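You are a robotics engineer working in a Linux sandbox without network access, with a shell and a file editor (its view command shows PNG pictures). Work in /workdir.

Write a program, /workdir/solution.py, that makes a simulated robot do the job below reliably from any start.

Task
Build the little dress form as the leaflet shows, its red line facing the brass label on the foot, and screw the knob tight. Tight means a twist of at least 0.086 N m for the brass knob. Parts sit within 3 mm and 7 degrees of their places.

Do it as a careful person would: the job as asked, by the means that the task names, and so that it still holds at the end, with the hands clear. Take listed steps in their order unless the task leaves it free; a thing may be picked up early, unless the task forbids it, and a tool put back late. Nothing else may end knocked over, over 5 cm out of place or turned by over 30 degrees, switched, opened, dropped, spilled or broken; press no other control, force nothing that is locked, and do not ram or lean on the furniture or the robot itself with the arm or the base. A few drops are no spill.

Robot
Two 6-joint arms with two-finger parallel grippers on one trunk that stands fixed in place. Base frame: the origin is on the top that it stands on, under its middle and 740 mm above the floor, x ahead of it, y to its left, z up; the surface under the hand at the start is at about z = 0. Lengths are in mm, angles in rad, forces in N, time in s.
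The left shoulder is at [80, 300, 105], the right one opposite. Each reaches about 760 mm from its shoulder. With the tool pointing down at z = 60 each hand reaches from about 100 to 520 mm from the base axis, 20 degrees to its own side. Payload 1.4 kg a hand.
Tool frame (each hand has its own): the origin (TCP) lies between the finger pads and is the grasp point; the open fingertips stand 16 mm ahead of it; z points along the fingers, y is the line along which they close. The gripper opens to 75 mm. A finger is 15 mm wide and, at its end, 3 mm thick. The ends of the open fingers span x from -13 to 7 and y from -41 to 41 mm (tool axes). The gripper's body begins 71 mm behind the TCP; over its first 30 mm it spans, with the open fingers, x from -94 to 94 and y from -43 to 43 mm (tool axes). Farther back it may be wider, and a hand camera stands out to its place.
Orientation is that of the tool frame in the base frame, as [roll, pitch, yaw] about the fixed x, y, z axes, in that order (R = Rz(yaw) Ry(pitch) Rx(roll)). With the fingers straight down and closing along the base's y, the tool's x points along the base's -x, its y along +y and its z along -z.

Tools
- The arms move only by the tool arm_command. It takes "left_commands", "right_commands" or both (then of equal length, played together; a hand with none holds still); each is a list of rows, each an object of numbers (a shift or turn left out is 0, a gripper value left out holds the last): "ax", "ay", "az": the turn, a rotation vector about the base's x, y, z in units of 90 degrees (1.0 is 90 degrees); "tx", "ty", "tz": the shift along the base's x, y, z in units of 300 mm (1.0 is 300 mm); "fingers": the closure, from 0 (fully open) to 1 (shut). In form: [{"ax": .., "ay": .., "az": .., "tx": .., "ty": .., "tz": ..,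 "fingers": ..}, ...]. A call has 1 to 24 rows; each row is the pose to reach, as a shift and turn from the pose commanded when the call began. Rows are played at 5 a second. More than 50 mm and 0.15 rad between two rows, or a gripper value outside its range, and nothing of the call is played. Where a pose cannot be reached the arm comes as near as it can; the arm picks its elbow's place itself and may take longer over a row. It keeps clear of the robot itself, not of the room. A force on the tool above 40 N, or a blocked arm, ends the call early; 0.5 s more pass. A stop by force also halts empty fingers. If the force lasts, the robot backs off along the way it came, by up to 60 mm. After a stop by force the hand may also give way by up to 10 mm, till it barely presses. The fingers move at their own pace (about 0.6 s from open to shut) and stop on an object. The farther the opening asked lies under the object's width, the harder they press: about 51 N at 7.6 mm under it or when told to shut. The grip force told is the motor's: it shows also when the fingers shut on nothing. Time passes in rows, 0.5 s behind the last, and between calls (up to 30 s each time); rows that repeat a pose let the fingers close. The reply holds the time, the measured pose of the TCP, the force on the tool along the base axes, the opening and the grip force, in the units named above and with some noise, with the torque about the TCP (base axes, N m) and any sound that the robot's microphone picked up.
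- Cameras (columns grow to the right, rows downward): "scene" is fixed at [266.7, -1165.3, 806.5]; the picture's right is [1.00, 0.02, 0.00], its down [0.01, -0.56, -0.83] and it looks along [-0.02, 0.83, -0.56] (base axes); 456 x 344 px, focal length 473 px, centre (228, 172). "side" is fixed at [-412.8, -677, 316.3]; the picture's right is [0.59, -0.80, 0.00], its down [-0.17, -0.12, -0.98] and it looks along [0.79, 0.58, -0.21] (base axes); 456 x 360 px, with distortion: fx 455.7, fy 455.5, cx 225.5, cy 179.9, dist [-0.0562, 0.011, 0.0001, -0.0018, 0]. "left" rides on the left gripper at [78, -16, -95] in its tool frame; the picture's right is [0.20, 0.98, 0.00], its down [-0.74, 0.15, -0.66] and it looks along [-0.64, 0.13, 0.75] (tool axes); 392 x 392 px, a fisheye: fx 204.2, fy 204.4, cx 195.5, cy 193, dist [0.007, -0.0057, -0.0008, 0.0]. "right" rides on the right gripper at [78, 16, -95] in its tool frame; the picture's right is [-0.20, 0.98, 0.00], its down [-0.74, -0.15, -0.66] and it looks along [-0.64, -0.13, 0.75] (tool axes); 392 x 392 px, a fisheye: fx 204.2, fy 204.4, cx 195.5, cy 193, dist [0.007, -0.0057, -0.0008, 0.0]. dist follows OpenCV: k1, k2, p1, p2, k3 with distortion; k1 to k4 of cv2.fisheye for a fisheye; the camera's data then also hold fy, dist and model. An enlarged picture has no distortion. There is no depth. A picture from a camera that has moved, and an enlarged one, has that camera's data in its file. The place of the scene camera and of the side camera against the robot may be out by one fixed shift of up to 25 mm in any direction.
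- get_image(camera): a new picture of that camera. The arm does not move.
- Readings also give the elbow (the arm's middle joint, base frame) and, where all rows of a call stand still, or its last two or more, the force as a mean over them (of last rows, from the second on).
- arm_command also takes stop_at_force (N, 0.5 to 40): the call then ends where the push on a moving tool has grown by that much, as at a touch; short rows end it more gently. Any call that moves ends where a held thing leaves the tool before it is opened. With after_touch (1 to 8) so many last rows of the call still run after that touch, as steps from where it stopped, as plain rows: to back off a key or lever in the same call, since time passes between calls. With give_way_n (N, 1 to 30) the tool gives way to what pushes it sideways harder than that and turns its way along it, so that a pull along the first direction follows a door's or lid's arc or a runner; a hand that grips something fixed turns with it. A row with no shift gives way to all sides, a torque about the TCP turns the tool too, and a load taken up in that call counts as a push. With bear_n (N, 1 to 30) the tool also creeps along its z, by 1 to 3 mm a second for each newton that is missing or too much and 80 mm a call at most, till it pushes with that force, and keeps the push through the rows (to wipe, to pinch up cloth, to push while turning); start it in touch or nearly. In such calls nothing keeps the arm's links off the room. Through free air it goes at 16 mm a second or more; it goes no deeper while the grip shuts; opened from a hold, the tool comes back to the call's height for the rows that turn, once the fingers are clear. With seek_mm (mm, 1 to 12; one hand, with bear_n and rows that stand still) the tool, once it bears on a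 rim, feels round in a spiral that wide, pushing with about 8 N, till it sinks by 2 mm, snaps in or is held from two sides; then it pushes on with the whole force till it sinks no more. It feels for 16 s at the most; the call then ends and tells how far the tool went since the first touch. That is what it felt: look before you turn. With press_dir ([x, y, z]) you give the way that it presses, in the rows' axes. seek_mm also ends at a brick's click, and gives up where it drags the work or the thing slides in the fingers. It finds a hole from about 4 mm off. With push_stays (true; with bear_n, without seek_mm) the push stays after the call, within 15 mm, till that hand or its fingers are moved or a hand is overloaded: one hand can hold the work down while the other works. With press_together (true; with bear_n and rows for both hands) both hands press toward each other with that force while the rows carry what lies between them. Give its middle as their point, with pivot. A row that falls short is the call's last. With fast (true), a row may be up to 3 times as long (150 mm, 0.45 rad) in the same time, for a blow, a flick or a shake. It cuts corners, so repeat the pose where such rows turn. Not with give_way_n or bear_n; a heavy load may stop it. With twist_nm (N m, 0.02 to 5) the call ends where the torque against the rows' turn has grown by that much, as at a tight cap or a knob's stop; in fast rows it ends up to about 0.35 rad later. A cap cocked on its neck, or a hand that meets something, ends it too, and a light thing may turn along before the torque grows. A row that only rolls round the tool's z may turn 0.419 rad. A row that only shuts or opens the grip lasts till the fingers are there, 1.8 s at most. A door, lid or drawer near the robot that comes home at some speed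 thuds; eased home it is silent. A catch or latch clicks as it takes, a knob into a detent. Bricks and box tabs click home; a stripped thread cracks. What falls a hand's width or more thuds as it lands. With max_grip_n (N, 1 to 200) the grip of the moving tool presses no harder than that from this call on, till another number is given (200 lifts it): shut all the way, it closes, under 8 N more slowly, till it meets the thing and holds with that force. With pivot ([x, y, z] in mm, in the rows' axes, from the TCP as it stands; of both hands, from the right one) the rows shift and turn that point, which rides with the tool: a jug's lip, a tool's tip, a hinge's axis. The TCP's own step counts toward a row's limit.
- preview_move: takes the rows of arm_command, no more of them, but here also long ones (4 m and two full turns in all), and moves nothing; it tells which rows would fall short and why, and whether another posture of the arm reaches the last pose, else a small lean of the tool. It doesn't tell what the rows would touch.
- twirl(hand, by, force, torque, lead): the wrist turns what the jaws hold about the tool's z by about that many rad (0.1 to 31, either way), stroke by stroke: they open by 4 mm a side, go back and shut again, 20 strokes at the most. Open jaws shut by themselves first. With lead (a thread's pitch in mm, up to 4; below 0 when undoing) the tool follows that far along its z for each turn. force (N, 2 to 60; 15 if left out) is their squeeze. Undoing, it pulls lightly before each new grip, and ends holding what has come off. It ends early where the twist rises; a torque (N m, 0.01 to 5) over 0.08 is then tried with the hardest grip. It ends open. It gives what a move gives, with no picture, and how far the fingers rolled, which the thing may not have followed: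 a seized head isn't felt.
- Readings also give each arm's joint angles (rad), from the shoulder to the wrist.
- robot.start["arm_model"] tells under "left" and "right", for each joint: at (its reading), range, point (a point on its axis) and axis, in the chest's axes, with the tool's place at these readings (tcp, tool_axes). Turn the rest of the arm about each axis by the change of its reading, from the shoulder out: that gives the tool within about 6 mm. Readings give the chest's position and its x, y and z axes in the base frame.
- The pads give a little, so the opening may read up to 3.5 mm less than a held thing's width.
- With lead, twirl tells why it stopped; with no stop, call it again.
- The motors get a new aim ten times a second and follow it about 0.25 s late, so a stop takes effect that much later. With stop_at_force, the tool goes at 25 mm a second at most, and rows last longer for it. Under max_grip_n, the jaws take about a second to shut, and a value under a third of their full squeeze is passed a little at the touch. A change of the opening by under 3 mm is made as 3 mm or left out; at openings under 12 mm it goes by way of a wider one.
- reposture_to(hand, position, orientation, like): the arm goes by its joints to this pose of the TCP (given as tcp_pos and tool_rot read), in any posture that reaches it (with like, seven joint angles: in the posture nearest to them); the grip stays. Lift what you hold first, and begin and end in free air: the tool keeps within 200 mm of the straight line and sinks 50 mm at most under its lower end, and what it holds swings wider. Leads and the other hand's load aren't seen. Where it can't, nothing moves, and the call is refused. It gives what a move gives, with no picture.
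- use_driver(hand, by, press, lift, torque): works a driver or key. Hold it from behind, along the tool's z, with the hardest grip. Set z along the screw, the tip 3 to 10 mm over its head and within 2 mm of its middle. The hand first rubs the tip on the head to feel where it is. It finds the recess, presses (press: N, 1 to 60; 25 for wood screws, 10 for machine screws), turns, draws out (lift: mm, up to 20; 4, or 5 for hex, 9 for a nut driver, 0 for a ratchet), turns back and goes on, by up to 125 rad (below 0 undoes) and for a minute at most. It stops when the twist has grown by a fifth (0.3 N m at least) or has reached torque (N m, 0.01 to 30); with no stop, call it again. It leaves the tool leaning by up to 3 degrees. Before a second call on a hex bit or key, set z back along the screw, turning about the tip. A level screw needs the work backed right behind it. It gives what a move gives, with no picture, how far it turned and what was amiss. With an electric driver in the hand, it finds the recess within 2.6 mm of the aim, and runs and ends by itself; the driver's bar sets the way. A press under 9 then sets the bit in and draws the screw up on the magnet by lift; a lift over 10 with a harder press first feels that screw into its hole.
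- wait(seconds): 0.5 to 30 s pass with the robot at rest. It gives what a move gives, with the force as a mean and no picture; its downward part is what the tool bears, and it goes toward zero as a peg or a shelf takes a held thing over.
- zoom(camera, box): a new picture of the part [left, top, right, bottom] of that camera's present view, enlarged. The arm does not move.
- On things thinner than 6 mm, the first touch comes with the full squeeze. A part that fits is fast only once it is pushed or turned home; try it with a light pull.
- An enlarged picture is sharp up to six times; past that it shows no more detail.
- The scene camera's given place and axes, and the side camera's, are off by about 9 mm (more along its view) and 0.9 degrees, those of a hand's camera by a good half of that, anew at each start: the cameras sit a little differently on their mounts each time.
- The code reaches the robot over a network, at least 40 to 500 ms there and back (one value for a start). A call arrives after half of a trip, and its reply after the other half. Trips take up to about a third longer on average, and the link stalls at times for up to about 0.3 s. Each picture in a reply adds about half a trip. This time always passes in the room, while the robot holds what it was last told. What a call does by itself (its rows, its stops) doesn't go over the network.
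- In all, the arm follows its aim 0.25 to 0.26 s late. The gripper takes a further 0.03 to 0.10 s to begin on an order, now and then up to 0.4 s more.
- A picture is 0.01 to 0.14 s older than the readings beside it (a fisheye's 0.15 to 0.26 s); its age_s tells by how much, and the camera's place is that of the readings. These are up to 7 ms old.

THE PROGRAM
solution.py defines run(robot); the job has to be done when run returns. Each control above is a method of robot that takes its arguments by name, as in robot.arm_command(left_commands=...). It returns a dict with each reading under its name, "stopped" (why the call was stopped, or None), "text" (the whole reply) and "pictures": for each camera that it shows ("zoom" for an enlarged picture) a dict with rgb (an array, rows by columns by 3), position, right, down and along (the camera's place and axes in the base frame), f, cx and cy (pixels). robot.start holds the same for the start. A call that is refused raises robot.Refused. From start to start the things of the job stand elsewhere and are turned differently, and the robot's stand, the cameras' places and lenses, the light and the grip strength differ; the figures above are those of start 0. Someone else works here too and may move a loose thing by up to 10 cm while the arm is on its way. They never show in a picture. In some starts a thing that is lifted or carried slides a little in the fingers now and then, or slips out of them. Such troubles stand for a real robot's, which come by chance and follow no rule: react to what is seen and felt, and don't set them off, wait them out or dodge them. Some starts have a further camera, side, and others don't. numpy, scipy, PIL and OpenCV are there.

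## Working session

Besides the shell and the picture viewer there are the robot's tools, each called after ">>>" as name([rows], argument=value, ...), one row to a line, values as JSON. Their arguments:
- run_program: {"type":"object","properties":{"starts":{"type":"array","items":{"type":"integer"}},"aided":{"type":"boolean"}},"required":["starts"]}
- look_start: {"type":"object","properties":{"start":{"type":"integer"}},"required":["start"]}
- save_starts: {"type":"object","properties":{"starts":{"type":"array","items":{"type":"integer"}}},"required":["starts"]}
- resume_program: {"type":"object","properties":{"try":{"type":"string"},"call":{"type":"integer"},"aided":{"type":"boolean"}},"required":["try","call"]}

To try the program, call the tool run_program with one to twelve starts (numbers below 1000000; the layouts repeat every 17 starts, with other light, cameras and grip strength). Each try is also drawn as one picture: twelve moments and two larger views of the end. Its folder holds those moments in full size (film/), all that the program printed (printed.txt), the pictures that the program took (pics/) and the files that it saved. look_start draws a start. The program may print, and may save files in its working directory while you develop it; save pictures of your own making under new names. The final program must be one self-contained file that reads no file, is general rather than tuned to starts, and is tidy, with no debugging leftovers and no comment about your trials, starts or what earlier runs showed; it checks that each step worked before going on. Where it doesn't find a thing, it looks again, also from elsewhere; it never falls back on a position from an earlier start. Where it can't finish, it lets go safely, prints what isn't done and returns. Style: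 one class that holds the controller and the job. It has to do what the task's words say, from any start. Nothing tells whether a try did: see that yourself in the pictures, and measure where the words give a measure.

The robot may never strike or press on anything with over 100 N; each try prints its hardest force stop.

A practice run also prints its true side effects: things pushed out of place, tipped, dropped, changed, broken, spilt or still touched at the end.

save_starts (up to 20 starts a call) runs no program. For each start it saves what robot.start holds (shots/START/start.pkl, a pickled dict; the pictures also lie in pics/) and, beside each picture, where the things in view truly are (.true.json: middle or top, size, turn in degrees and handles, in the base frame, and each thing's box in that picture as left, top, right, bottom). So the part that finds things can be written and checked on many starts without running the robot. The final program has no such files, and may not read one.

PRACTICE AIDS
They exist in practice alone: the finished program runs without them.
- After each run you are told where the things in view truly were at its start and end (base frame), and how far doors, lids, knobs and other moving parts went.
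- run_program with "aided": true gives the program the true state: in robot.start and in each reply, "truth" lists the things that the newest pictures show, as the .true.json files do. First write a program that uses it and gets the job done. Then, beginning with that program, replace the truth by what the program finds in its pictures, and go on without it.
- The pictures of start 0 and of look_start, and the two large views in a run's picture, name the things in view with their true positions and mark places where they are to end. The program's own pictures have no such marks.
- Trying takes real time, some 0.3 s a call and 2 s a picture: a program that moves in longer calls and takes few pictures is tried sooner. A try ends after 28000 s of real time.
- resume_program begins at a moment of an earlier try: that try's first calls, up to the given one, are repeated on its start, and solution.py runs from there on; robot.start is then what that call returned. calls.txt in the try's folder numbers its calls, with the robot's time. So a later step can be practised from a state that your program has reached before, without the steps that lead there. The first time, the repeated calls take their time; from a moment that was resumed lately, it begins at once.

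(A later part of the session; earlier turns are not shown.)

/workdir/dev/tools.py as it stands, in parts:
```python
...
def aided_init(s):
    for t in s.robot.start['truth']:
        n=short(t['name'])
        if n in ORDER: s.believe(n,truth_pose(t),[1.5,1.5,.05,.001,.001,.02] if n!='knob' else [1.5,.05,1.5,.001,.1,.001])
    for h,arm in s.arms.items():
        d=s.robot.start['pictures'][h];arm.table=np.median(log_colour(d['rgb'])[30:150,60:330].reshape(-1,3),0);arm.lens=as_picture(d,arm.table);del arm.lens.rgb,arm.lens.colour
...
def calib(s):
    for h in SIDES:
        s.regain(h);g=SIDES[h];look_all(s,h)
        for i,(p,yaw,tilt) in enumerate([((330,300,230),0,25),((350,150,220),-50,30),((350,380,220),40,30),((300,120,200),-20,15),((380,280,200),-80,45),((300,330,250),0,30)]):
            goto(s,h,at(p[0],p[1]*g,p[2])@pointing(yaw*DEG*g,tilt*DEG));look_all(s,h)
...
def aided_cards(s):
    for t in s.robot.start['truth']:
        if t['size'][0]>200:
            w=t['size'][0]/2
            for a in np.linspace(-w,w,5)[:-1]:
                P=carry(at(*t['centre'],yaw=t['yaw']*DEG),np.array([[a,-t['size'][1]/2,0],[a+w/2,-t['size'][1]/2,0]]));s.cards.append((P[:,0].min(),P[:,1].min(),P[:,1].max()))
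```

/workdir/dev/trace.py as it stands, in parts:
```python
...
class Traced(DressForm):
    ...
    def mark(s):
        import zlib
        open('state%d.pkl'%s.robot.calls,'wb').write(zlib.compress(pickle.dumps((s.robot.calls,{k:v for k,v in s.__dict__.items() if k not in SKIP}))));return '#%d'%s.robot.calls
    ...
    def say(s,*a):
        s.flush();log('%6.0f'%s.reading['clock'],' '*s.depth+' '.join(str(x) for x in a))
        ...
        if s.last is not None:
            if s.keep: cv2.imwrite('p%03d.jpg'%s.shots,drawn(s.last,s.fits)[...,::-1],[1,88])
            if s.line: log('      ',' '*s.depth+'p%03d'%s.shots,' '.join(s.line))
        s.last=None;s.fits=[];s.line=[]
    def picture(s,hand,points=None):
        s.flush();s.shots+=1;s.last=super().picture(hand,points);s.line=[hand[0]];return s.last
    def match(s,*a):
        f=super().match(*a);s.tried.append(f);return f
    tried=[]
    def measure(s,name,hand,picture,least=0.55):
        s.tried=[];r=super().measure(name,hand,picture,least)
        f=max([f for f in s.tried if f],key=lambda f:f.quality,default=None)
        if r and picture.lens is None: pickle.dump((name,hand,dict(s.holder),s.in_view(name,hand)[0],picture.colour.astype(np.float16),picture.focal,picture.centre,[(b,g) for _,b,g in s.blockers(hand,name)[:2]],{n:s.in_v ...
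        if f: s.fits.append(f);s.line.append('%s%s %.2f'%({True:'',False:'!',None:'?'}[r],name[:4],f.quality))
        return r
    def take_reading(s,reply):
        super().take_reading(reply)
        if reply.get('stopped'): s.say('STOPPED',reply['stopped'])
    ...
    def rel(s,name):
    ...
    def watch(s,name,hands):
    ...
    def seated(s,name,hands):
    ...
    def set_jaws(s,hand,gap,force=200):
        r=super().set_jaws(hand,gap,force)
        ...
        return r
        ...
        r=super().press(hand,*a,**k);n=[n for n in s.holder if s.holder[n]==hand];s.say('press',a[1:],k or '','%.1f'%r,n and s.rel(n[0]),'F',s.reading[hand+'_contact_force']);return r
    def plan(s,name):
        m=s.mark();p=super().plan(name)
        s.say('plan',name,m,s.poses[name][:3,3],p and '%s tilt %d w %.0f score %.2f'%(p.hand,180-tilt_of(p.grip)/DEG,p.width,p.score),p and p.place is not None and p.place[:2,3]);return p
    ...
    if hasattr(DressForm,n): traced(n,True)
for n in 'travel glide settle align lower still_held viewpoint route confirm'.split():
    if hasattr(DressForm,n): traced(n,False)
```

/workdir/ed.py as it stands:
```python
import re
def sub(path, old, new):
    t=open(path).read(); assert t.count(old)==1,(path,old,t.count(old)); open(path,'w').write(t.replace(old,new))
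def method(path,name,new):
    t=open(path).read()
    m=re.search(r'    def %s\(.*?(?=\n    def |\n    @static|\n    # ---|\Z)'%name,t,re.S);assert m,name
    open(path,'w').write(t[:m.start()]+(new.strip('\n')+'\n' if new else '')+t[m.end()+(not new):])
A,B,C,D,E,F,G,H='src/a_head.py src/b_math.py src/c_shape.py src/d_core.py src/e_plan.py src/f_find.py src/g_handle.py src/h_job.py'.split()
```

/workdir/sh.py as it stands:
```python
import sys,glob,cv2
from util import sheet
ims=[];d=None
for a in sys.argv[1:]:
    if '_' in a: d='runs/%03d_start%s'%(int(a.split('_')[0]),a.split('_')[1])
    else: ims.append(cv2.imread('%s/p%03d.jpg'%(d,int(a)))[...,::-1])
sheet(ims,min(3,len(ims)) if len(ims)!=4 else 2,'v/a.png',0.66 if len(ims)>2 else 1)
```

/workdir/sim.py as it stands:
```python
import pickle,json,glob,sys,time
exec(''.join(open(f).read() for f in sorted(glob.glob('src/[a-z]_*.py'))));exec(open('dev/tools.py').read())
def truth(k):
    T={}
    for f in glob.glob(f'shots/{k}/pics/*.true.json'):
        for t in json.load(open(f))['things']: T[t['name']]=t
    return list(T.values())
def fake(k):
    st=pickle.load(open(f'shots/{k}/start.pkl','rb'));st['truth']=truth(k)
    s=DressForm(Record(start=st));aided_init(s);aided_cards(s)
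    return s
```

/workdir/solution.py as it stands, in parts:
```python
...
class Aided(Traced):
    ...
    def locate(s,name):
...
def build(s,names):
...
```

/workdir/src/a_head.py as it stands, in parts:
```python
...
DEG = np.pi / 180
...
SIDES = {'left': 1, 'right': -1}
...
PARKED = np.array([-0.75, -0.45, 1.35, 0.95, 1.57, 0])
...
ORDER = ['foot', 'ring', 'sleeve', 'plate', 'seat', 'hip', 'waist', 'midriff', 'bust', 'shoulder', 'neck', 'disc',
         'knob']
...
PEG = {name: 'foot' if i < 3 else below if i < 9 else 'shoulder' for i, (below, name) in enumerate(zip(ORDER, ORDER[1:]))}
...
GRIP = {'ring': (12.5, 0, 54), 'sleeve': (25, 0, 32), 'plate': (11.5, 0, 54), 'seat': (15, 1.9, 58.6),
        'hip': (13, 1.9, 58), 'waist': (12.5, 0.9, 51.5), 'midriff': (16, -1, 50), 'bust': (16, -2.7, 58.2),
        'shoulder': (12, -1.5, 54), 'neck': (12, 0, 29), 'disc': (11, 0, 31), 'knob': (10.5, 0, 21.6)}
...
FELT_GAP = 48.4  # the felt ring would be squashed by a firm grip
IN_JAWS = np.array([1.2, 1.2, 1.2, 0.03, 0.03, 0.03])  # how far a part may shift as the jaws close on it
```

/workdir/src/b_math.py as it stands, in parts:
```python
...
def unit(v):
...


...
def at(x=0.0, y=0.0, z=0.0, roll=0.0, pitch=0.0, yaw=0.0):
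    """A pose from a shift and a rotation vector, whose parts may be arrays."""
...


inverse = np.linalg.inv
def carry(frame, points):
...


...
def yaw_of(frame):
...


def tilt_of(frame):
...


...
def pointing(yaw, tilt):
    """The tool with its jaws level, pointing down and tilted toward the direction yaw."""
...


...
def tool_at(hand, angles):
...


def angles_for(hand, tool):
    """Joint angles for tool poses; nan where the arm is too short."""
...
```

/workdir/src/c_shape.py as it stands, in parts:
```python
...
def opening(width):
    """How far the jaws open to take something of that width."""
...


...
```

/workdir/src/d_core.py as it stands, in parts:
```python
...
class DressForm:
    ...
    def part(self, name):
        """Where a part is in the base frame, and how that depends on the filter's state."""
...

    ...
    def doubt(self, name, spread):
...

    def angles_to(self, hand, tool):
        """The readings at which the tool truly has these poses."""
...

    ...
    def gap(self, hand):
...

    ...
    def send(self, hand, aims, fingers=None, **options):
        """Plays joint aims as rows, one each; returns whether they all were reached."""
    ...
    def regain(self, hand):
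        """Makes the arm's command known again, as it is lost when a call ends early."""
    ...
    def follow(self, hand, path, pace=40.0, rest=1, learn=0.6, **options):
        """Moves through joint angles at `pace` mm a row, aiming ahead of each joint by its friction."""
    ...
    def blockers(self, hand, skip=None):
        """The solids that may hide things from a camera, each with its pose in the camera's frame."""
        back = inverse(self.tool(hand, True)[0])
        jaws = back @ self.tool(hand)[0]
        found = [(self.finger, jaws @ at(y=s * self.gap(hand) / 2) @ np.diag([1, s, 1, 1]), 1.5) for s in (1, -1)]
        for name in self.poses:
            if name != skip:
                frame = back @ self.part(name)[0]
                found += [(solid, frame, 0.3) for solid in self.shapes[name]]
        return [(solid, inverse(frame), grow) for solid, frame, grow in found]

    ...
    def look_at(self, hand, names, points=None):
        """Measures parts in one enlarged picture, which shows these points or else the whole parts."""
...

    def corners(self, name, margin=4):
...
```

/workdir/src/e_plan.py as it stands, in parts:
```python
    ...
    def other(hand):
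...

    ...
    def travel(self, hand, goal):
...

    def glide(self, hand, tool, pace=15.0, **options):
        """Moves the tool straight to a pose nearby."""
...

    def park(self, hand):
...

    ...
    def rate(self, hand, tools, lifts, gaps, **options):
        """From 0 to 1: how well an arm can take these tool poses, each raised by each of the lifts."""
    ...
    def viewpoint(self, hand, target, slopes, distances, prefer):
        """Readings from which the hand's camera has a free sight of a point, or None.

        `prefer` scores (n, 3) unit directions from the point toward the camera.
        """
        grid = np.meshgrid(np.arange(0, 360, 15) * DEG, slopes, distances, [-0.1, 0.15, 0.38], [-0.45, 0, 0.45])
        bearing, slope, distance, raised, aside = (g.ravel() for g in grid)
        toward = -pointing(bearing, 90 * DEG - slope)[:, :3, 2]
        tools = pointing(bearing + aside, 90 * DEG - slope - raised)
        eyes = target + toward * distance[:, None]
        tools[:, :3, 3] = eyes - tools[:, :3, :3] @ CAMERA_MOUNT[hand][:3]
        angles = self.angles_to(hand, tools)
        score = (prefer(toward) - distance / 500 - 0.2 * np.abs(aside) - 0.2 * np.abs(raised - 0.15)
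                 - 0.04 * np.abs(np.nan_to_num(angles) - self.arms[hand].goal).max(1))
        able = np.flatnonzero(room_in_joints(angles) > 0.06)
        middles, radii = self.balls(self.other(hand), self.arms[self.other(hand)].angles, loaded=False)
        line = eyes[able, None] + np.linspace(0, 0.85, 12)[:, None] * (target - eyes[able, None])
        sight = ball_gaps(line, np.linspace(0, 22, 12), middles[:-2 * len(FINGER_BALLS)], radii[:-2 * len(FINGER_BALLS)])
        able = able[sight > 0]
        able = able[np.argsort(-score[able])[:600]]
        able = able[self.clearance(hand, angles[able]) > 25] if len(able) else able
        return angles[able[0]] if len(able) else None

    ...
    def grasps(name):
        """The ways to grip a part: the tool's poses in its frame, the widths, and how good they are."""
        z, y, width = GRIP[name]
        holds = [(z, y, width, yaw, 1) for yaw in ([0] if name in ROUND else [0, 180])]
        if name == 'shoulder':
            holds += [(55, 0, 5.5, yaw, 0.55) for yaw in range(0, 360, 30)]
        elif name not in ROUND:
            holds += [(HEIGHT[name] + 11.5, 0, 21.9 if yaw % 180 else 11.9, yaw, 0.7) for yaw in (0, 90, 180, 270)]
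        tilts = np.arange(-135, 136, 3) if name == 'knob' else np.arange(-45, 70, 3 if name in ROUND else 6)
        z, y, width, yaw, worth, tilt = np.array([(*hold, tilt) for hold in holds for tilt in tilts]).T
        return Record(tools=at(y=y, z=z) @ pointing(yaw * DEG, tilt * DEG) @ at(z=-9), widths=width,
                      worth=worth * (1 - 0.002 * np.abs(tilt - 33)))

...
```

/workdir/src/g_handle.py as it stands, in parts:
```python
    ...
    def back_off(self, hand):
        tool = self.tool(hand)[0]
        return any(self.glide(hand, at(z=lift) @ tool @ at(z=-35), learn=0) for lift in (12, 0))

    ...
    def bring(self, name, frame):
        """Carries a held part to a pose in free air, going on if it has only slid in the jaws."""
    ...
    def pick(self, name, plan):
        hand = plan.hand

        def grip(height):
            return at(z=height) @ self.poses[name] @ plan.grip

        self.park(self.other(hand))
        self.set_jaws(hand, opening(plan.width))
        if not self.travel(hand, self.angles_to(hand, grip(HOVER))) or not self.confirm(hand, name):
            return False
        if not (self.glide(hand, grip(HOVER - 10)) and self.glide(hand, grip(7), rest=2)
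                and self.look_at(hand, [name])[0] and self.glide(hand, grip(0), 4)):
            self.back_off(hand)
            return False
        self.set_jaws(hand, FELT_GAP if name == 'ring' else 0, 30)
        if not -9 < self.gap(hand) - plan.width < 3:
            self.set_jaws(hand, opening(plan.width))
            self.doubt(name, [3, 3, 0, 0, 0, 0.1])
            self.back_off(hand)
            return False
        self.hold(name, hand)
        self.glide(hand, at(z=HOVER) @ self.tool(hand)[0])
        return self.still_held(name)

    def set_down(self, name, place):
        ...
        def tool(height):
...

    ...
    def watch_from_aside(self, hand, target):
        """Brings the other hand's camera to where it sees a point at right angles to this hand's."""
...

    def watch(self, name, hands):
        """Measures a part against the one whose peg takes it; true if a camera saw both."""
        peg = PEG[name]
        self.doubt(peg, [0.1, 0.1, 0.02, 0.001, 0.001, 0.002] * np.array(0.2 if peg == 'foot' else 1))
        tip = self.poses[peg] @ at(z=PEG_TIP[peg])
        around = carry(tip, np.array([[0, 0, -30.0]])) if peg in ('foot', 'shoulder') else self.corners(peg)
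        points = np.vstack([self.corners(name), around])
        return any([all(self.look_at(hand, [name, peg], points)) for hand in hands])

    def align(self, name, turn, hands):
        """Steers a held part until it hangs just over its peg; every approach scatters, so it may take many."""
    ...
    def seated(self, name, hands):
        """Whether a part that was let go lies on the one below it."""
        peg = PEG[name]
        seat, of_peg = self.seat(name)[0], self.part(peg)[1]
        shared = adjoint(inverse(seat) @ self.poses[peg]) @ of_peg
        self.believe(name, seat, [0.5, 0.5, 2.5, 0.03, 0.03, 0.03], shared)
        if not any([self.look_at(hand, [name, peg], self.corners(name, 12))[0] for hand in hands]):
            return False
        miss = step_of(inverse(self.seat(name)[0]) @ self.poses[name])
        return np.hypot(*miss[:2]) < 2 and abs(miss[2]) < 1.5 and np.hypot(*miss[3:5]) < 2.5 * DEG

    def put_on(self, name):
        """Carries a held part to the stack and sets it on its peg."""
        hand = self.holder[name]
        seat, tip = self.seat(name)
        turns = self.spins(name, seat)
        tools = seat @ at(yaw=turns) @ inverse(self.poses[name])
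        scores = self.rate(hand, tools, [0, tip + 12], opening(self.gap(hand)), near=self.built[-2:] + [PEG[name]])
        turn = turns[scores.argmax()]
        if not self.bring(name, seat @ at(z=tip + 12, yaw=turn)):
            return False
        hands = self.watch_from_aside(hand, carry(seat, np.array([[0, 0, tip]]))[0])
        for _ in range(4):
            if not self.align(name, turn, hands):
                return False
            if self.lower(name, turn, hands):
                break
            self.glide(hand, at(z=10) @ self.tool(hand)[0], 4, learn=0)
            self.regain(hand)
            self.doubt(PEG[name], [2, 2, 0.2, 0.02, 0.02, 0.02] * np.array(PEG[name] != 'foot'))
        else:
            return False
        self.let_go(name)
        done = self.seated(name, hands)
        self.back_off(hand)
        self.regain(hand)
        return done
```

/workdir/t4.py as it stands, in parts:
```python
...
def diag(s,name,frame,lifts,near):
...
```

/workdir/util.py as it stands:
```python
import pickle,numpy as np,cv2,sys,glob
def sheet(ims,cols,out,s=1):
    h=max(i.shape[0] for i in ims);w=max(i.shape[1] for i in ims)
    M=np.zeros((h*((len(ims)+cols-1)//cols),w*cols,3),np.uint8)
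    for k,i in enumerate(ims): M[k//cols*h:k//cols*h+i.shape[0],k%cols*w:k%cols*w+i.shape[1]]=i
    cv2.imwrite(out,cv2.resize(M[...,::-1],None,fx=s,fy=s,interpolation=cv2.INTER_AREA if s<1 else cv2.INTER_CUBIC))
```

```bash
cd /workdir && rm runs/024_start4/views.pkl runs/024_start5/views.pkl && python - <<'EOF'
from ed import *
sub('dev/trace.py',"        if r and picture.lens is None: pickle.dump","        if r and picture.lens is None and name in s.record: pickle.dump")
sub('dev/trace.py',"    tried=[]\n","    tried=[];record=('knob',)\n")
method(D,'press','''
    def press(self, hand, direction, rows, force):
        """Lets the tool creep straight on, about 3 mm a row, till it pushes with that force; returns how far it went."""
        arm, start = self.arms[hand], self.tool(hand)[0]
        ends = tool_at(hand, self.angles_to(hand, at(*np.outer(direction, [0, 10])) @ start))[:, :3, 3]
        way = unit(ends[1] - ends[0])
        whole = self.send(hand, [arm.aim] * rows, bear_n=force, press_dir=way.tolist())
        went = (self.tool(hand)[0] - start)[:3, 3] @ direction
        if whole:
            arm.aim, arm.goal = angles_for(hand, at(*went * way) @ tool_at(hand, arm.aim)), arm.angles
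        return went
''')
method(G,'lower','''
    def lower(self, name, turn):
        """Slides an aligned part down its peg, twisting it a little if it catches; false if it does not go on."""
        hand = self.holder[name]
        seat, tip = self.seat(name)

        def height():
            return (inverse(seat) @ self.part(name)[0])[2, 3]

        def onward(rows, force):
            return self.press(hand, unit((seat @ at(z=height() - 25) - self.part(name)[0])[:3, 3]), rows, force)

        onward(3, 2)
        for twist in (0, 2.5, -2.5, 4, -4):
            if height() < tip - 3:
                break
            self.glide(hand, seat @ at(z=tip - 4.5, yaw=turn + twist * DEG) @ inverse(self.poses[name]), 3, learn=0)
        if height() > tip - 3:
            return False
        while height() > 1 and onward(int(np.clip(height() / 3.2 + 1, 2, 6)), 3) > 1:
            pass
        return True
''')
sub(G,"if self.lower(name, turn, hands):","if self.lower(name, turn):")
sub(G,"""        done = self.seated(name, hands)
        self.back_off(hand)
        self.regain(hand)
        return done""","""        self.back_off(hand)
        self.regain(hand)
        return self.seated(name, hands)""")
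sub(G,"for lift in (12, 0))","for lift in (30, 12, 0))")
sub('dev/trace.py',"    def plan(s,name):","""    def glide(s,hand,tool,pace=15.,**k):
        r=super().glide(hand,tool,pace,**k);n=[n for n in s.holder if s.holder[n]==hand]
        if pace==3 or not r: s.say('glide',r,n and s.rel(n[0]),'F',s.reading[hand+'_contact_force'])
        return r
    def plan(s,name):""")
sub('dev/trace.py',"'travel glide settle","'travel settle")
EOF
sed -e '/^def run/,$d' dev/x4.py > dev/aid.py
cat > dev/x4.py <<'EOF'
def run(robot):
    s=Aided(robot)
    if not s.poses: aided_init(s);aided_cards(s);calib(s)
    ok=build(s,ORDER[len(s.built):-1]);s.say('built',s.built,s.mark());print(s.built[-1])
    for h in SIDES: s.park(h)
EOF
cat > dev/k1.py <<'EOF'
def run(robot):
    s=Aided(robot);n='knob'
    for _ in range(4):
        if n not in s.poses: s.locate(n)
        p=s.plan(n)
        if not s.pick(n,p): continue
        if p.place is None: break
        s.set_down(n,p.place)
    h=s.holder[n];seat,tip=s.seat(n);turns=np.arange(-360,360,5)*DEG
    sc=s.rate(h,seat@at(yaw=turns)@inverse(s.poses[n]),[0,tip+12],opening(s.gap(h)),near=s.built[-2:]+[PEG[n]])
    s.say(''.join('%d'%min(9,x*10) for x in sc));i=sc[36:108].argmax()+36;a=b=i
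    while sc[a-1]>.4: a-=1
    while sc[b+1]>.4: b+=1
    s.span=turns[a],turns[b];turn=turns[b];s.say('span',np.array(s.span)/DEG)
    s.bring(n,seat@at(z=tip+12,yaw=turn));hands=s.watch_from_aside(h,carry(seat,np.array([[0,0,tip]]))[0]);s.hands=hands
    s.align(n,turn,hands);s.say('aligned',s.mark())
    for i in range(3): s.press(h,np.array([0,0,-1.]),3,2);s.doubt('shoulder',[.5,.5,.1,.005,.005,.005]);s.watch(n,hands)
    s.say('pressed',s.mark())
EOF
./lg 24 0 built; ./mkr 24 0 550 dev/tools.py dev/trace.py dev/aid.py dev/k1.py; ls runs/024_start0/state5*
```

```text
   820 built ['foot', 'ring', 'sleeve', 'plate', 'seat', 'hip', 'waist', 'midriff', 'bust', 'shoulder', 'neck', 'disc'] #551
runs/024_start0/state502.pkl
runs/024_start0/state513.pkl
runs/024_start0/state519.pkl
runs/024_start0/state532.pkl
runs/024_start0/state551.pklbase64: runs/024_start0/state550.pkl: No such file or directory
```

```bash
cd /workdir && ./mkr 24 0 551 dev/tools.py dev/trace.py dev/aid.py dev/k1.py; tail -4 runs/024_start0/calls.txt
```

```text
550 819.5 s arm_command
551 820.4 s reposture_to
552 825.3 s arm_command
553 828.8 s arm_command
```

>>> resume_program(try="024_start0", call=551, aided=true)

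```text
start 0: the program crashed; ended at 854 s after 16 calls; force stops 0; side effects: none; picture: runs/025_start0/film.png
truly, at the start (base frame, mm): iron foot middle [349.0, -125.0, 42.0], turned 43.0 degrees; felt ring middle [518.0, -171.0, 9.0], turned -58.0 degrees; turned sleeve middle [225.0, -64.0, 18.0], turned 122.0 degrees; oval plate middle [243.0, 67.0, 11.0], turned -122.0 degrees; seat section middle [385.0, 365.0, 18.0], turned 20.0 degrees; hip section middle [407.0, -287.0, 19.0], turned 139.0 degrees; waist section middle [551.0, -76.0, 18.0], turned 98.0 degrees; midriff section middle [185.0, -246.0, 18.0], turned 168.0 degrees; bust section middle [465.0, 114.0, 20.0], turned -89.0 degrees; shoulder section middle [197.0, -402.0, 36.0], turned -118.0 degrees; neck section middle [334.0, 228.0, 9.0], turned 90.0 degrees; neck disc middle [510.0, 232.0, 5.0], turned 18.0 degrees; brass knob middle [377.0, -394.0, 11.0], turned -67.0 degrees; leaflet middle [655.0, 259.0, 133.0], turned -91.0 degrees; figure card middle [667.0, -283.0, 120.0], turned -93.0 degrees
truly, at the end (base frame, mm): iron foot middle [349.0, -125.0, 42.0], turned 43.0 degrees; felt ring middle [350.0, -125.0, 29.0], turned -44.0 degrees; turned sleeve middle [350.0, -125.0, 56.0], turned 130.0 degrees; oval plate middle [350.0, -125.0, 85.0], turned -138.0 degrees; seat section middle [348.0, -123.0, 104.0], turned 42.0 degrees; hip section middle [348.0, -124.0, 131.0], turned 43.0 degrees; waist section middle [349.0, -125.0, 158.0], turned 42.0 degrees; midriff section middle [351.0, -126.0, 184.0], turned 42.0 degrees; bust section middle [352.0, -128.0, 212.0], turned 43.0 degrees; shoulder section middle [351.0, -127.0, 258.0], turned 43.0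 degrees; neck section middle [350.0, -126.0, 262.0], turned 52.0 degrees; neck disc middle [350.0, -126.0, 276.0], turned -73.0 degrees; brass knob middle [384.0, -301.0, 11.0], turned 9.0 degrees; figure card middle [667.0, -283.0, 120.0], turned -93.0 degrees
Traceback (most recent call last):
  File "solution.py", line 1385, in run
    s.align(n,turn,hands);s.say('aligned',s.mark())
    ~~~~~~~^^^^^^^^^^^^^^
  File "solution.py", line 1338, in g
    r=f(s,*a,**k)
  File "solution.py", line 1144, in align
    if not self.watch(name, hands):
           ~~~~~~~~~~^^^^^^^^^^^^^
  File "solution.py", line 1318, in watch
    r=super().watch(name,hands);s.say('watch',r,s.rel(name),'F',s.reading[hands[0]+'_contact_force']);return r
  File "solution.py", line 1124, in watch
    points = np.vstack([self.corners(name), around])
                        ~~~~~~~~~~~~^^^^^^
  File "solution.py", line 796, in corners
    return carry(self.part(name)[0], np.stack(box, -1).reshape(-1, 3))
                 ~~~~~~~~~^^^^^^
  File "solution.py", line 509, in part
    return self.poses[name], own
           ~~~~~~~~~~^^^^^^
KeyError: 'knob'
```

```bash
cd /workdir && ./lg 25 0; python - <<'EOF'
t=open('dev/k1.py').read()
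a,b=t.split("    h=s.holder[n];seat")
b="    h=s.holder[n];seat"+b
b1,b2=b.split("    s.bring(n,seat@at(z=tip+12,yaw=turn));")
t=a.replace("        if p.place is None: break\n        s.set_down(n,p.place)\n","        if p.place is not None: s.set_down(n,p.place);continue\n")+''.join('    '+l+'\n' for l in b1.splitlines())+"        if s.bring(n,seat@at(z=tip+12,yaw=turn)): break\n    "+b2
open('dev/k1.py','w').write(t)
EOF
./mkr 24 0 551 dev/tools.py dev/trace.py dev/aid.py dev/k1.py
```

```text
   820 plan knob #551 [ 382.21 -408.38   10.99] right tilt 75 w 22 score 0.67 False
   820 pick knob #551
   840  gap 21.4 29.1
   841 0000540000000000000000000008000000000000000000000000000000000000000000000000540000000000000000000008000000000000000000
   841 span [135. 135.]
   844 STOPPED stopped in row 6 (right hand): the held thing left the tool; the commanded pose is now the measured one
   845 travel FAILED right
   845 lose knob #564
   847 still_held FAILED knob
```

>>> resume_program(try="024_start0", call=551, aided=true)

```text
start 0: the program ran to its end; ended at 862 s after 30 calls; force stops 0; side effects: form knob is still touched; picture: runs/026_start0/film.png
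truly, at the start (base frame, mm): iron foot middle [349.0, -125.0, 42.0], turned 43.0 degrees; felt ring middle [518.0, -171.0, 9.0], turned -58.0 degrees; turned sleeve middle [225.0, -64.0, 18.0], turned 122.0 degrees; oval plate middle [243.0, 67.0, 11.0], turned -122.0 degrees; seat section middle [385.0, 365.0, 18.0], turned 20.0 degrees; hip section middle [407.0, -287.0, 19.0], turned 139.0 degrees; waist section middle [551.0, -76.0, 18.0], turned 98.0 degrees; midriff section middle [185.0, -246.0, 18.0], turned 168.0 degrees; bust section middle [465.0, 114.0, 20.0], turned -89.0 degrees; shoulder section middle [197.0, -402.0, 36.0], turned -118.0 degrees; neck section middle [334.0, 228.0, 9.0], turned 90.0 degrees; neck disc middle [510.0, 232.0, 5.0], turned 18.0 degrees; brass knob middle [377.0, -394.0, 11.0], turned -67.0 degrees; leaflet middle [655.0, 259.0, 133.0], turned -91.0 degrees; figure card middle [667.0, -283.0, 120.0], turned -93.0 degrees
truly, at the end (base frame, mm): iron foot middle [349.0, -125.0, 42.0], turned 43.0 degrees; felt ring middle [350.0, -125.0, 29.0], turned -44.0 degrees; turned sleeve middle [350.0, -125.0, 56.0], turned 130.0 degrees; oval plate middle [350.0, -125.0, 85.0], turned -138.0 degrees; seat section middle [348.0, -123.0, 104.0], turned 42.0 degrees; hip section middle [348.0, -124.0, 131.0], turned 43.0 degrees; waist section middle [349.0, -124.0, 158.0], turned 43.0 degrees; midriff section middle [351.0, -126.0, 184.0], turned 42.0 degrees; bust section middle [352.0, -128.0, 212.0], turned 43.0 degrees; shoulder section middle [351.0, -127.0, 258.0], turned 43.0 degrees; neck section middle [350.0, -126.0, 262.0], turned 52.0 degrees; neck disc middle [349.0, -126.0, 276.0], turned -73.0 degrees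; brass knob middle [350.0, -126.0, 301.0], turned -96.0 degrees; figure card middle [667.0, -283.0, 120.0], turned -93.0 degrees
```

```bash
cd /workdir && W=200 ./lg 26 0; tail -3 runs/026_start0/log.txt; python sh.py 26_0 $(grep -o 'p[0-9][0-9][0-9]' runs/026_start0/log.txt | tr -d p | sed -n '2,3p;$p' ) $(grep -o 'p[0-9][0-9][0-9]' runs/026_start0/log.txt | tr -d p | tail -2 | head -1)
```

```text
   820 plan knob #551 [ 382.21 -408.38   10.99] right tilt 75 w 22 score 0.67 False
   820 pick knob #551
   840  gap 21.4 29.4
   841 000063000000000000000000000800000000000000000000000000000000000000000000000063000000000000000000000800000000000000000000000000000000000000000000
   841 span [135. 135.]
   855 watch False [-0.69 -0.02 18.01 -0.55  1.6   0.76] F [-0.7, -0.5, -0.4]
   855 watch False [-0.69 -0.02 17.97 -0.59  1.72  2.07] F [-0.7, -0.5, -0.4]
   855 align FAILED knob
   855 aligned #572
   858 press (3, 2)  6.2 [-0.82  0.21 11.8   0.1   2.    2.08] F [0.7, -0.9, -0.3]
   858 watch False [-0.74  0.29 11.78  0.29  1.67  2.34] F [0.7, -0.9, -0.3]
   860 press (3, 2)  1.7 [-0.12  0.29 10.26  0.49  0.43  2.61] F [0.7, -0.5, 2.1]
   860 watch False [-0.13  0.27 10.27  0.46  0.38  2.75] F [0.7, -0.5, 2.1]
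   861 press (3, 2)  -0.2 [-0.02  0.47 10.48  0.46  0.27  2.77] F [1.4, -0.7, 2.7]
   861 watch False [-0.02  0.46 10.49  0.44  0.23  2.95] F [1.4, -0.7, 2.7]
   861 pressed #581
       p195 l !knob 0.25
   861 watch False [-0.02  0.46 10.49  0.44  0.23  2.95] F [1.4, -0.7, 2.7]
   861 pressed #581
```

View /workdir/v/a.png

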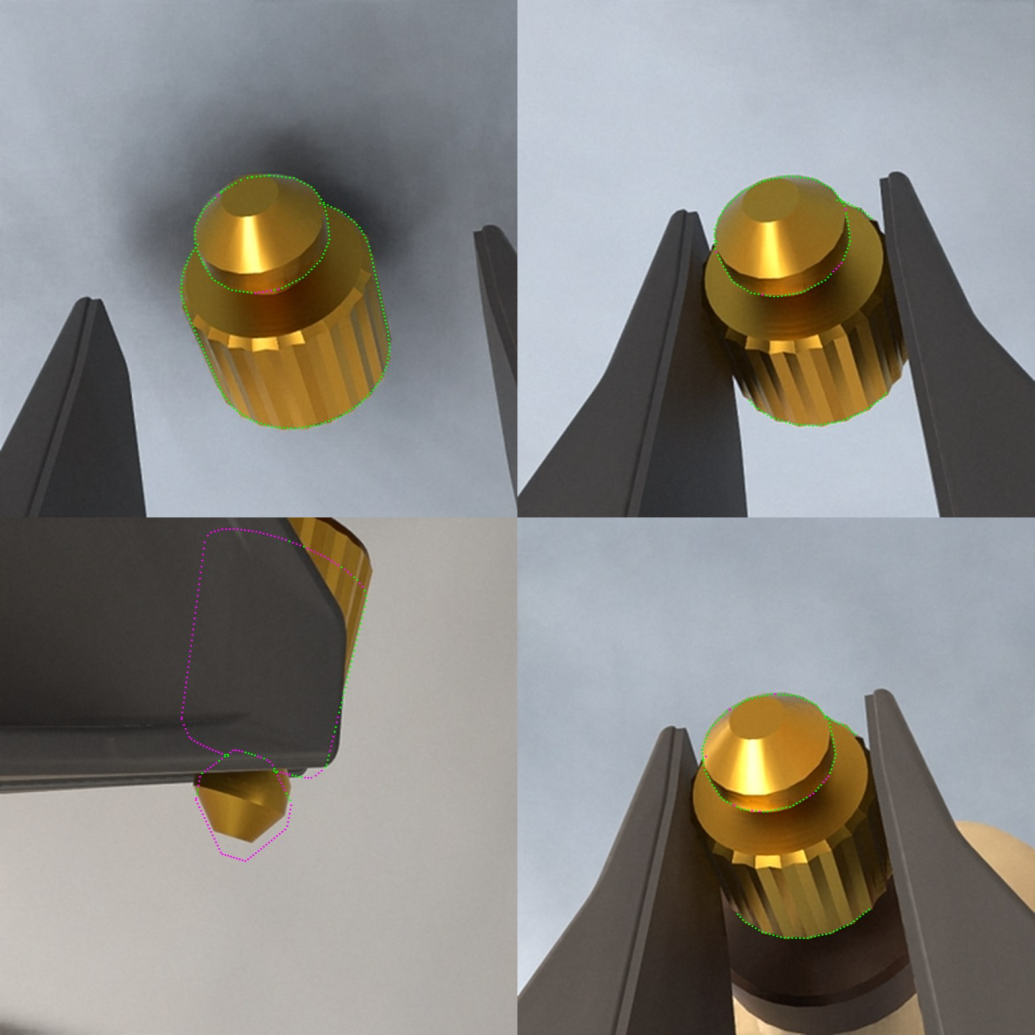

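```bash
cd /workdir && cat > t11.py <<'EOF'
from sim import *
for k in range(17):
    s=fake(k);out=[]
    for h in SIDES: s.arms[h].angles=s.arms[h].goal=PARKED
    for n in ORDER[1:]: s.poses[n]=s.seat(n)[0];s.built.append(n)
    K=at(*s.poses['knob'][:3,3]);yaws=np.arange(-180,180,5)*DEG
    for h in SIDES:
        o=h[0]+':'
        for tilt in (50,60,70,80,90,100):
            sc=s.rate(h,K@at(z=10.5)@pointing(yaws,tilt*DEG)@at(z=-9),[0,5],36,near=['disc','neck','shoulder'],moved='knob')
            ok=sc>.3;best=max(map(len,''.join('01'[int(x)] for x in ok).split('0')));o+=' %3d'%(best*5)
        out.append(o)
    print('%2d'%k,K[:2,3].round(),*out)
EOF
python t11.py
```

```text
 0 [ 349. -125.] l:  10  85 105 125 125 125 r:  95 110 115 120 105  95
 1 [261.  35.] l: 100 110 110 120 100  95 r:  95 115 120 125 115 105
 2 [324. 233.] l:  85  95 100 105  90  85 r:   0   0  65 100 125 130
 3 [221. 195.] l:  50  60  60  60  40  10 r:   0  80 110 120 130 125
 4 [407.  90.] l:  95 115 125 125 115 105 r:   0  80 105 125 130 130
 5 [440. -38.] l:  30  85 110 125 125 125 r:  75 105 125 130 125 115
 6 [185. 157.] l:  50  60  60  50  40  10 r:  65 105 120 125 125 120
 7 [379.  25.] l:  95 115 125 125 115 110 r:  85 105 125 130 125 115
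 8 [401.   4.] l:  85 110 125 130 125 115 r:  80 110 120 130 120 115
 9 [ 318. -103.] l:  60 100 120 130 125 120 r:  95 110 110 115 100  95
10 [134. 128.] l:  50  55  55  45  35   5 r:  90 115 125 125 120 100
11 [325. -13.] l:  95 115 125 125 115 110 r: 100 110 120 125 115 105
12 [184. -38.] l:  95 115 115 125 110 100 r:  90 100 105 105  95  85
13 [298. 233.] l:  80  85  95  95  75  75 r:   0   0  75 105 135 135
14 [392. 109.] l:  95 115 125 125 115 105 r:   0  75 105 125 125 125
15 [274. 119.] l:  85  95 105 105  95  85 r:  70 100 120 130 120 120
16 [377. 244.] l:  95 105 115 115 105  95 r:   0   0  25  75 105 120
```

```bash
cd /workdir && python - <<'EOF'
from ed import *
sub(D,"""        jaws = back @ self.tool(hand)[0]
        found = [(self.finger, jaws @ at(y=s * self.gap(hand) / 2) @ np.diag([1, s, 1, 1]), 1.5) for s in (1, -1)]
""","""        found = [(self.finger, back @ self.tool(h)[0] @ at(y=side * self.gap(h) / 2) @ np.diag([1, side, 1, 1]), 1.2)
                 for h in SIDES for side in (1, -1)]
""")
sub(E,"[-0.1, 0.15, 0.38]","[0.04, 0.2, 0.38]")
sub(E,"np.abs(raised - 0.15)","np.abs(raised - 0.2)")
sub(E,"""        return Record(tools=at(y=y, z=z) @ pointing(yaw * DEG, tilt * DEG) @ at(z=-9), widths=width,
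                      worth=worth * (1 - 0.002 * np.abs(tilt - 33)))""","""        worth *= np.where(tilt < -45, 0.55, 1) * (1 - 0.002 * np.abs(tilt - (70 if name == 'knob' else 33)))
        return Record(tools=at(y=y, z=z) @ pointing(yaw * DEG, tilt * DEG) @ at(z=-9), widths=width, worth=worth)""")
sub(G,"np.array([[0, 0, -30.0]])","np.array([[0, 0, -50.0]])")
sub(G,"""        return np.hypot(*miss[:2]) < 2 and abs(miss[2]) < 1.5 and""","""        return np.hypot(*miss[:2]) < 2 and -1.5 < miss[2] < (7 if name == 'knob' else 1.5) and""")
open(H,'w').write('''
    # ------------------------------------------------------------ screwing the knob

    def longest_stroke(self):
        """The hand, and its tool's poses against the upright knob, for the longest clockwise swing round it."""
        strokes = []
        for hand in SIDES:
            for tilt in (80, 70, 90):
                tools = at(z=GRIP['knob'][0]) @ pointing(np.arange(180, -180, -5) * DEG, tilt * DEG) @ at(z=-9)
                able = self.rate(hand, at(*self.poses['knob'][:3, 3]) @ tools, [-5, 5], KNOB_GAP,
                                 near=['shoulder', 'neck', 'disc'], moved='knob') > 0.5
                ends = np.flatnonzero(np.diff(np.r_[0, able, 0])).reshape(-1, 2)
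                strokes += [(hand, tools[first:last]) for first, last in ends]
        return max(strokes, key=lambda stroke: len(stroke[1]))
''')
sub(A,"IN_JAWS =","KNOB_GAP = 40  # how far the jaws open between two strokes round the knob\nIN_JAWS =")
EOF
cat > dev/k1.py <<'EOF'
def run(robot):
    s=Aided(robot);build(s,['knob']);s.say('built',s.built,s.mark())
EOF
./mkr 24 0 551 dev/tools.py dev/trace.py dev/aid.py dev/k1.py
```

```text
(no output)
```

>>> resume_program(try="024_start0", call=551, aided=true)

```text
start 0: the program ran to its end; ended at 871 s after 32 calls; force stops 0; side effects: none; picture: runs/027_start0/film.png
truly, at the start (base frame, mm): iron foot middle [349.0, -125.0, 42.0], turned 43.0 degrees; felt ring middle [518.0, -171.0, 9.0], turned -58.0 degrees; turned sleeve middle [225.0, -64.0, 18.0], turned 122.0 degrees; oval plate middle [243.0, 67.0, 11.0], turned -122.0 degrees; seat section middle [385.0, 365.0, 18.0], turned 20.0 degrees; hip section middle [407.0, -287.0, 19.0], turned 139.0 degrees; waist section middle [551.0, -76.0, 18.0], turned 98.0 degrees; midriff section middle [185.0, -246.0, 18.0], turned 168.0 degrees; bust section middle [465.0, 114.0, 20.0], turned -89.0 degrees; shoulder section middle [197.0, -402.0, 36.0], turned -118.0 degrees; neck section middle [334.0, 228.0, 9.0], turned 90.0 degrees; neck disc middle [510.0, 232.0, 5.0], turned 18.0 degrees; brass knob middle [377.0, -394.0, 11.0], turned -67.0 degrees; leaflet middle [655.0, 259.0, 133.0], turned -91.0 degrees; figure card middle [667.0, -283.0, 120.0], turned -93.0 degrees
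truly, at the end (base frame, mm): iron foot middle [349.0, -125.0, 42.0], turned 43.0 degrees; felt ring middle [350.0, -125.0, 29.0], turned -44.0 degrees; turned sleeve middle [350.0, -125.0, 56.0], turned 130.0 degrees; oval plate middle [350.0, -125.0, 85.0], turned -138.0 degrees; seat section middle [348.0, -123.0, 104.0], turned 42.0 degrees; hip section middle [348.0, -124.0, 131.0], turned 43.0 degrees; waist section middle [349.0, -124.0, 158.0], turned 43.0 degrees; midriff section middle [351.0, -126.0, 184.0], turned 42.0 degrees; bust section middle [352.0, -128.0, 212.0], turned 42.0 degrees; shoulder section middle [351.0, -127.0, 258.0], turned 42.0 degrees; neck section middle [350.0, -126.0, 262.0], turned 51.0 degrees; neck disc middle [349.0, -126.0, 276.0], turned -73.0 degrees; brass knob middle [349.0, -125.0, 301.0], turned -150.0 degrees
```

```bash
cd /workdir && cut -c1-130 runs/027_start0/log.txt | tail -32;  python sh.py 27_0 $(grep -o 'p[0-9][0-9][0-9]' runs/027_start0/log.txt | tr -d p | tail -4)
```

```text
   820 plan knob #551 [ 382.21 -408.38   10.99] right tilt 54 w 22 score 0.59 False
   820 pick knob #551
        p181 r knob 0.99 !foot 0.49 !ring 0.40 ?slee 0.08
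        p182 r knob 0.92
   841  gap 21.4 29.7
       p183 r knob 0.83
   842 put_on knob #563
        p184 r knob 0.77
        p185 r knob 0.76 shou 0.99
        p186 l knob 0.99 shou 0.99
   854  watch True [ 0.4  -0.69 19.23 -0.81  0.61 -1.95] F [-0.2, -0.9, -2.9]
   860  press (2, 2)  4.4 [-0.69  0.29 15.17 -0.03 -0.12  0.15] F [1.2, -0.9, 2.0]
   862  press (2, 2)  4.0 [ 0.01 -0.16 14.43 -0.08 -0.06 -0.15] F [0.9, 0.2, 1.5]
        p187 r knob 0.80 shou 0.92
        p188 l knob 1.00 shou 0.90
   862  watch True [ 0.28 -0.23 14.3  -0.03  0.07 -0.27] F [0.9, 0.2, 1.5]
   864  press (3, 2)  7.3 [ 0.54  0.55  7.06  0.01 -0.12 -0.18] F [1.7, 0.0, 2.4]
   866  press (3, 3)  0.7 [ 0.13  0.51  6.58 -0.36 -1.41 -0.16] F [1.0, 0.5, 3.0]
   870  before [ 0.13  0.51  6.58 -0.36 -1.41 -0.16]
        p189 r knob 0.90 shou 0.99
        p190 l knob 0.86 shou 0.95
   870  seated True [ 0.01  0.16  6.36 -0.17  0.01  1.17]
   870 built ['foot', 'ring', 'sleeve', 'plate', 'seat', 'hip', 'waist', 'midriff', 'bust', 'shoulder', 'neck', 'disc', 'knob'] #5
```

View /workdir/v/a.png

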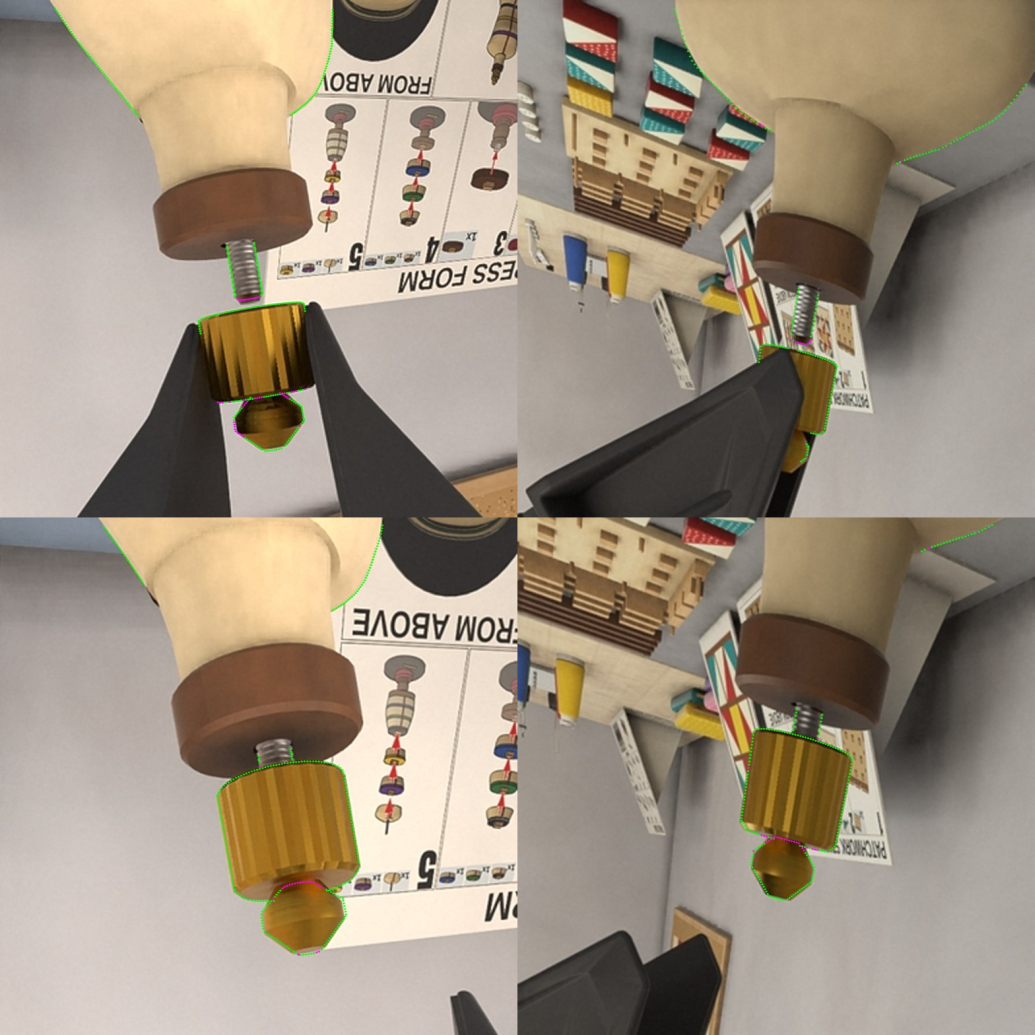

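```bash
cd /workdir && ./lg 27 0 built | tail -c 20; W=300 ./lg 27 0 built; cat > dev/k2.py <<'EOF'
def run(robot):
    s=Aided(robot);s.record=();hand,tools=s.longest_stroke();s.say(hand,len(tools),180-tilt_of(tools[0])/DEG)
    def axis(): return at(*s.poses['knob'][:3,3])
    def look(hands):
        for n in ('shoulder','neck','disc','knob'): s.doubt(n,[.5,.5,.3 if n=='knob' else .05,.004,.004,.03])
        for h in hands: s.look_at(h,['shoulder','knob','disc','neck'],np.vstack([s.corners('knob'),s.corners('shoulder')]))
        return 'gap %.2f'%((inverse(s.poses['disc'])@s.poses['knob'])[2,3]-10),'yaw %.1f'%(yaw_of(inverse(s.poses['foot'])@s.poses['shoulder'])/DEG),s.poses['knob'][:3,3]
    s.park(s.other(hand));s.set_jaws(hand,KNOB_GAP)
    s.travel(hand,s.angles_to(hand,at(z=15)@axis()@tools[0]@at(z=-30)));s.say(*look([hand]))
    for i in range(8):
        s.glide(hand,axis()@tools[0],rest=2);s.say('start',*look([hand]));s.glide(hand,axis()@tools[0],4)
        s.say('off',(inverse(axis()@tools[0])@s.tool(hand)[0])[:3,3],s.mark())
        s.set_jaws(hand,0,10)
        way=s.angles_to(hand,at(z=np.linspace(0,-.5,len(tools)))@axis()@tools)
        ok=s.follow(hand,list(way[1:]),30,learn=0)
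        s.say('swung',ok,(inverse(axis()@tools[-1])@s.tool(hand)[0])[:3,3],s.reading[hand+'_wrist_torque'],s.reading[hand+'_contact_force'])
        s.set_jaws(hand,KNOB_GAP);s.say('end',*look([hand]))
        s.follow(hand,list(s.angles_to(hand,axis()@tools[::-1])[1:]),45)
    s.say('done',s.mark())
EOF
./mkr 27 0 583 dev/tools.py dev/trace.py dev/aid.py dev/k2.py; tail -2 runs/027_start0/calls.txt
```

```text
eck', 'disc', 'knob
   870 built ['foot', 'ring', 'sleeve', 'plate', 'seat', 'hip', 'waist', 'midriff', 'bust', 'shoulder', 'neck', 'disc', 'knob'] #583
582 870.0 s zoom
583 870.4 s zoom
```

>>> resume_program(try="027_start0", call=583, aided=true)

```text
start 0: the program ran to its end; ended at 1047 s after 84 calls; force stops 0; side effects: none; picture: runs/028_start0/film.png
truly, at the start (base frame, mm): iron foot middle [349.0, -125.0, 42.0], turned 43.0 degrees; felt ring middle [518.0, -171.0, 9.0], turned -58.0 degrees; turned sleeve middle [225.0, -64.0, 18.0], turned 122.0 degrees; oval plate middle [243.0, 67.0, 11.0], turned -122.0 degrees; seat section middle [385.0, 365.0, 18.0], turned 20.0 degrees; hip section middle [407.0, -287.0, 19.0], turned 139.0 degrees; waist section middle [551.0, -76.0, 18.0], turned 98.0 degrees; midriff section middle [185.0, -246.0, 18.0], turned 168.0 degrees; bust section middle [465.0, 114.0, 20.0], turned -89.0 degrees; shoulder section middle [197.0, -402.0, 36.0], turned -118.0 degrees; neck section middle [334.0, 228.0, 9.0], turned 90.0 degrees; neck disc middle [510.0, 232.0, 5.0], turned 18.0 degrees; brass knob middle [377.0, -394.0, 11.0], turned -67.0 degrees; leaflet middle [655.0, 259.0, 133.0], turned -91.0 degrees; figure card middle [667.0, -283.0, 120.0], turned -93.0 degrees
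truly, at the end (base frame, mm): iron foot middle [349.0, -125.0, 42.0], turned 42.0 degrees; felt ring middle [350.0, -124.0, 29.0], turned -45.0 degrees; turned sleeve middle [349.0, -125.0, 56.0], turned 128.0 degrees; oval plate middle [349.0, -125.0, 85.0], turned -142.0 degrees; seat section middle [348.0, -123.0, 104.0], turned 36.0 degrees; hip section middle [349.0, -123.0, 131.0], turned 33.0 degrees; waist section middle [349.0, -124.0, 158.0], turned 31.0 degrees; midriff section middle [350.0, -125.0, 184.0], turned 29.0 degrees; bust section middle [351.0, -127.0, 212.0], turned 27.0 degrees; shoulder section middle [351.0, -126.0, 258.0], turned 25.0 degrees; neck section middle [350.0, -125.0, 262.0], turned 34.0 degrees; neck disc middle [350.0, -124.0, 276.0], turned -85.0 degrees; brass knob middle [350.0, -124.0, 299.0], turned 28.0 degrees; figure card middle [667.0, -283.0, 120.0], turned -93.0 degrees
```

```bash
cd /workdir && W=170 ./lg 28 0
```

```text
   870 left 24 80.00000000007826
   880 gap 6.17 yaw -0.3 [ 347.98 -125.54  287.86]
   883 start gap 6.13 yaw -0.7 [ 347.94 -125.43  287.86]
   884 off [ 7.57 -3.44  2.57] #590
   887 gap 21.1 11.5
   894 swung True [7.7  3.1  0.35] [-0.05, -0.02, 0.06] [-2.5, 0.2, -2.5]
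   895 end gap 6.14 yaw -12.1 [ 348.55 -125.42  287.87]
   903 start gap 6.15 yaw -16.6 [ 348.46 -125.24  287.82]
   905 off [0.48 0.59 0.26] #600
   908 gap 21.4 11.9
   914 swung True [5.54 3.38 1.17] [0.0, -0.04, 0.08] [-3.1, 1.9, 0.1]
   916 end gap 6.29 yaw -16.4 [ 348.9  -125.35  287.92]
   924 start gap 6.31 yaw -17.8 [ 348.79 -125.29  287.91]
   925 off [-2.18  1.04 -0.15] #610
   929 gap 21.1 8.2
   935 swung True [ 0.74  2.07 -0.01] [-0.03, -0.04, 0.02] [-2.8, 1.2, 0.5]
   937 end gap 6.27 yaw -17.1 [ 348.72 -125.38  287.83]
   944 start gap 6.27 yaw -18.1 [ 348.59 -125.34  287.82]
   946 off [-1.17 -1.09  0.25] #620
   949 gap 21.4 12.0
   956 swung True [0.66 1.92 0.17] [-0.06, -0.04, 0.04] [-2.5, -0.2, 0.6]
   957 end gap 5.96 yaw -17.3 [ 348.57 -125.49  287.49]
   965 start gap 5.96 yaw -18.2 [ 348.47 -125.47  287.48]
   966 off [-0.94 -1.19  0.07] #630
   970 gap 21.4 9.2
   976 swung True [ 1.64  3.3  -0.03] [-0.04, -0.07, 0.03] [-2.6, 1.0, 0.1]
   978 end gap 5.81 yaw -17.3 [ 348.58 -125.59  287.33]
   986 start gap 5.82 yaw -18.2 [ 348.53 -125.59  287.33]
   987 off [ 5.63 -1.38  1.91] #640
   990 gap 21.4 11.1
   997 swung True [4.05 2.5  0.34] [-0.01, -0.02, 0.07] [-3.2, 0.9, -2.4]
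   998 end gap 5.77 yaw -17.2 [ 348.49 -126.12  287.26]
  1006 start gap 5.77 yaw -17.9 [ 348.39 -126.07  287.26]
  1008 off [-0.16  0.4   0.11] #650
  1011 gap 21.1 12.1
  1018 swung True [2.9  2.81 0.6 ] [-0.04, -0.03, 0.07] [-2.9, 0.3, -2.4]
  1019 end gap 5.55 yaw -17.4 [ 348.39 -125.96  287.05]
  1027 start gap 5.54 yaw -18.2 [ 348.33 -125.97  287.04]
  1029 off [ 0.2   0.84 -0.14] #660
  1032 gap 21.4 12.4
  1038 swung True [-1.86  2.8   0.04] [-0.04, -0.05, 0.06] [-3.3, 0.5, -0.7]
  1040 end gap 5.52 yaw -17.3 [ 348.49 -126.49  287.01]
  1047 done #667
```

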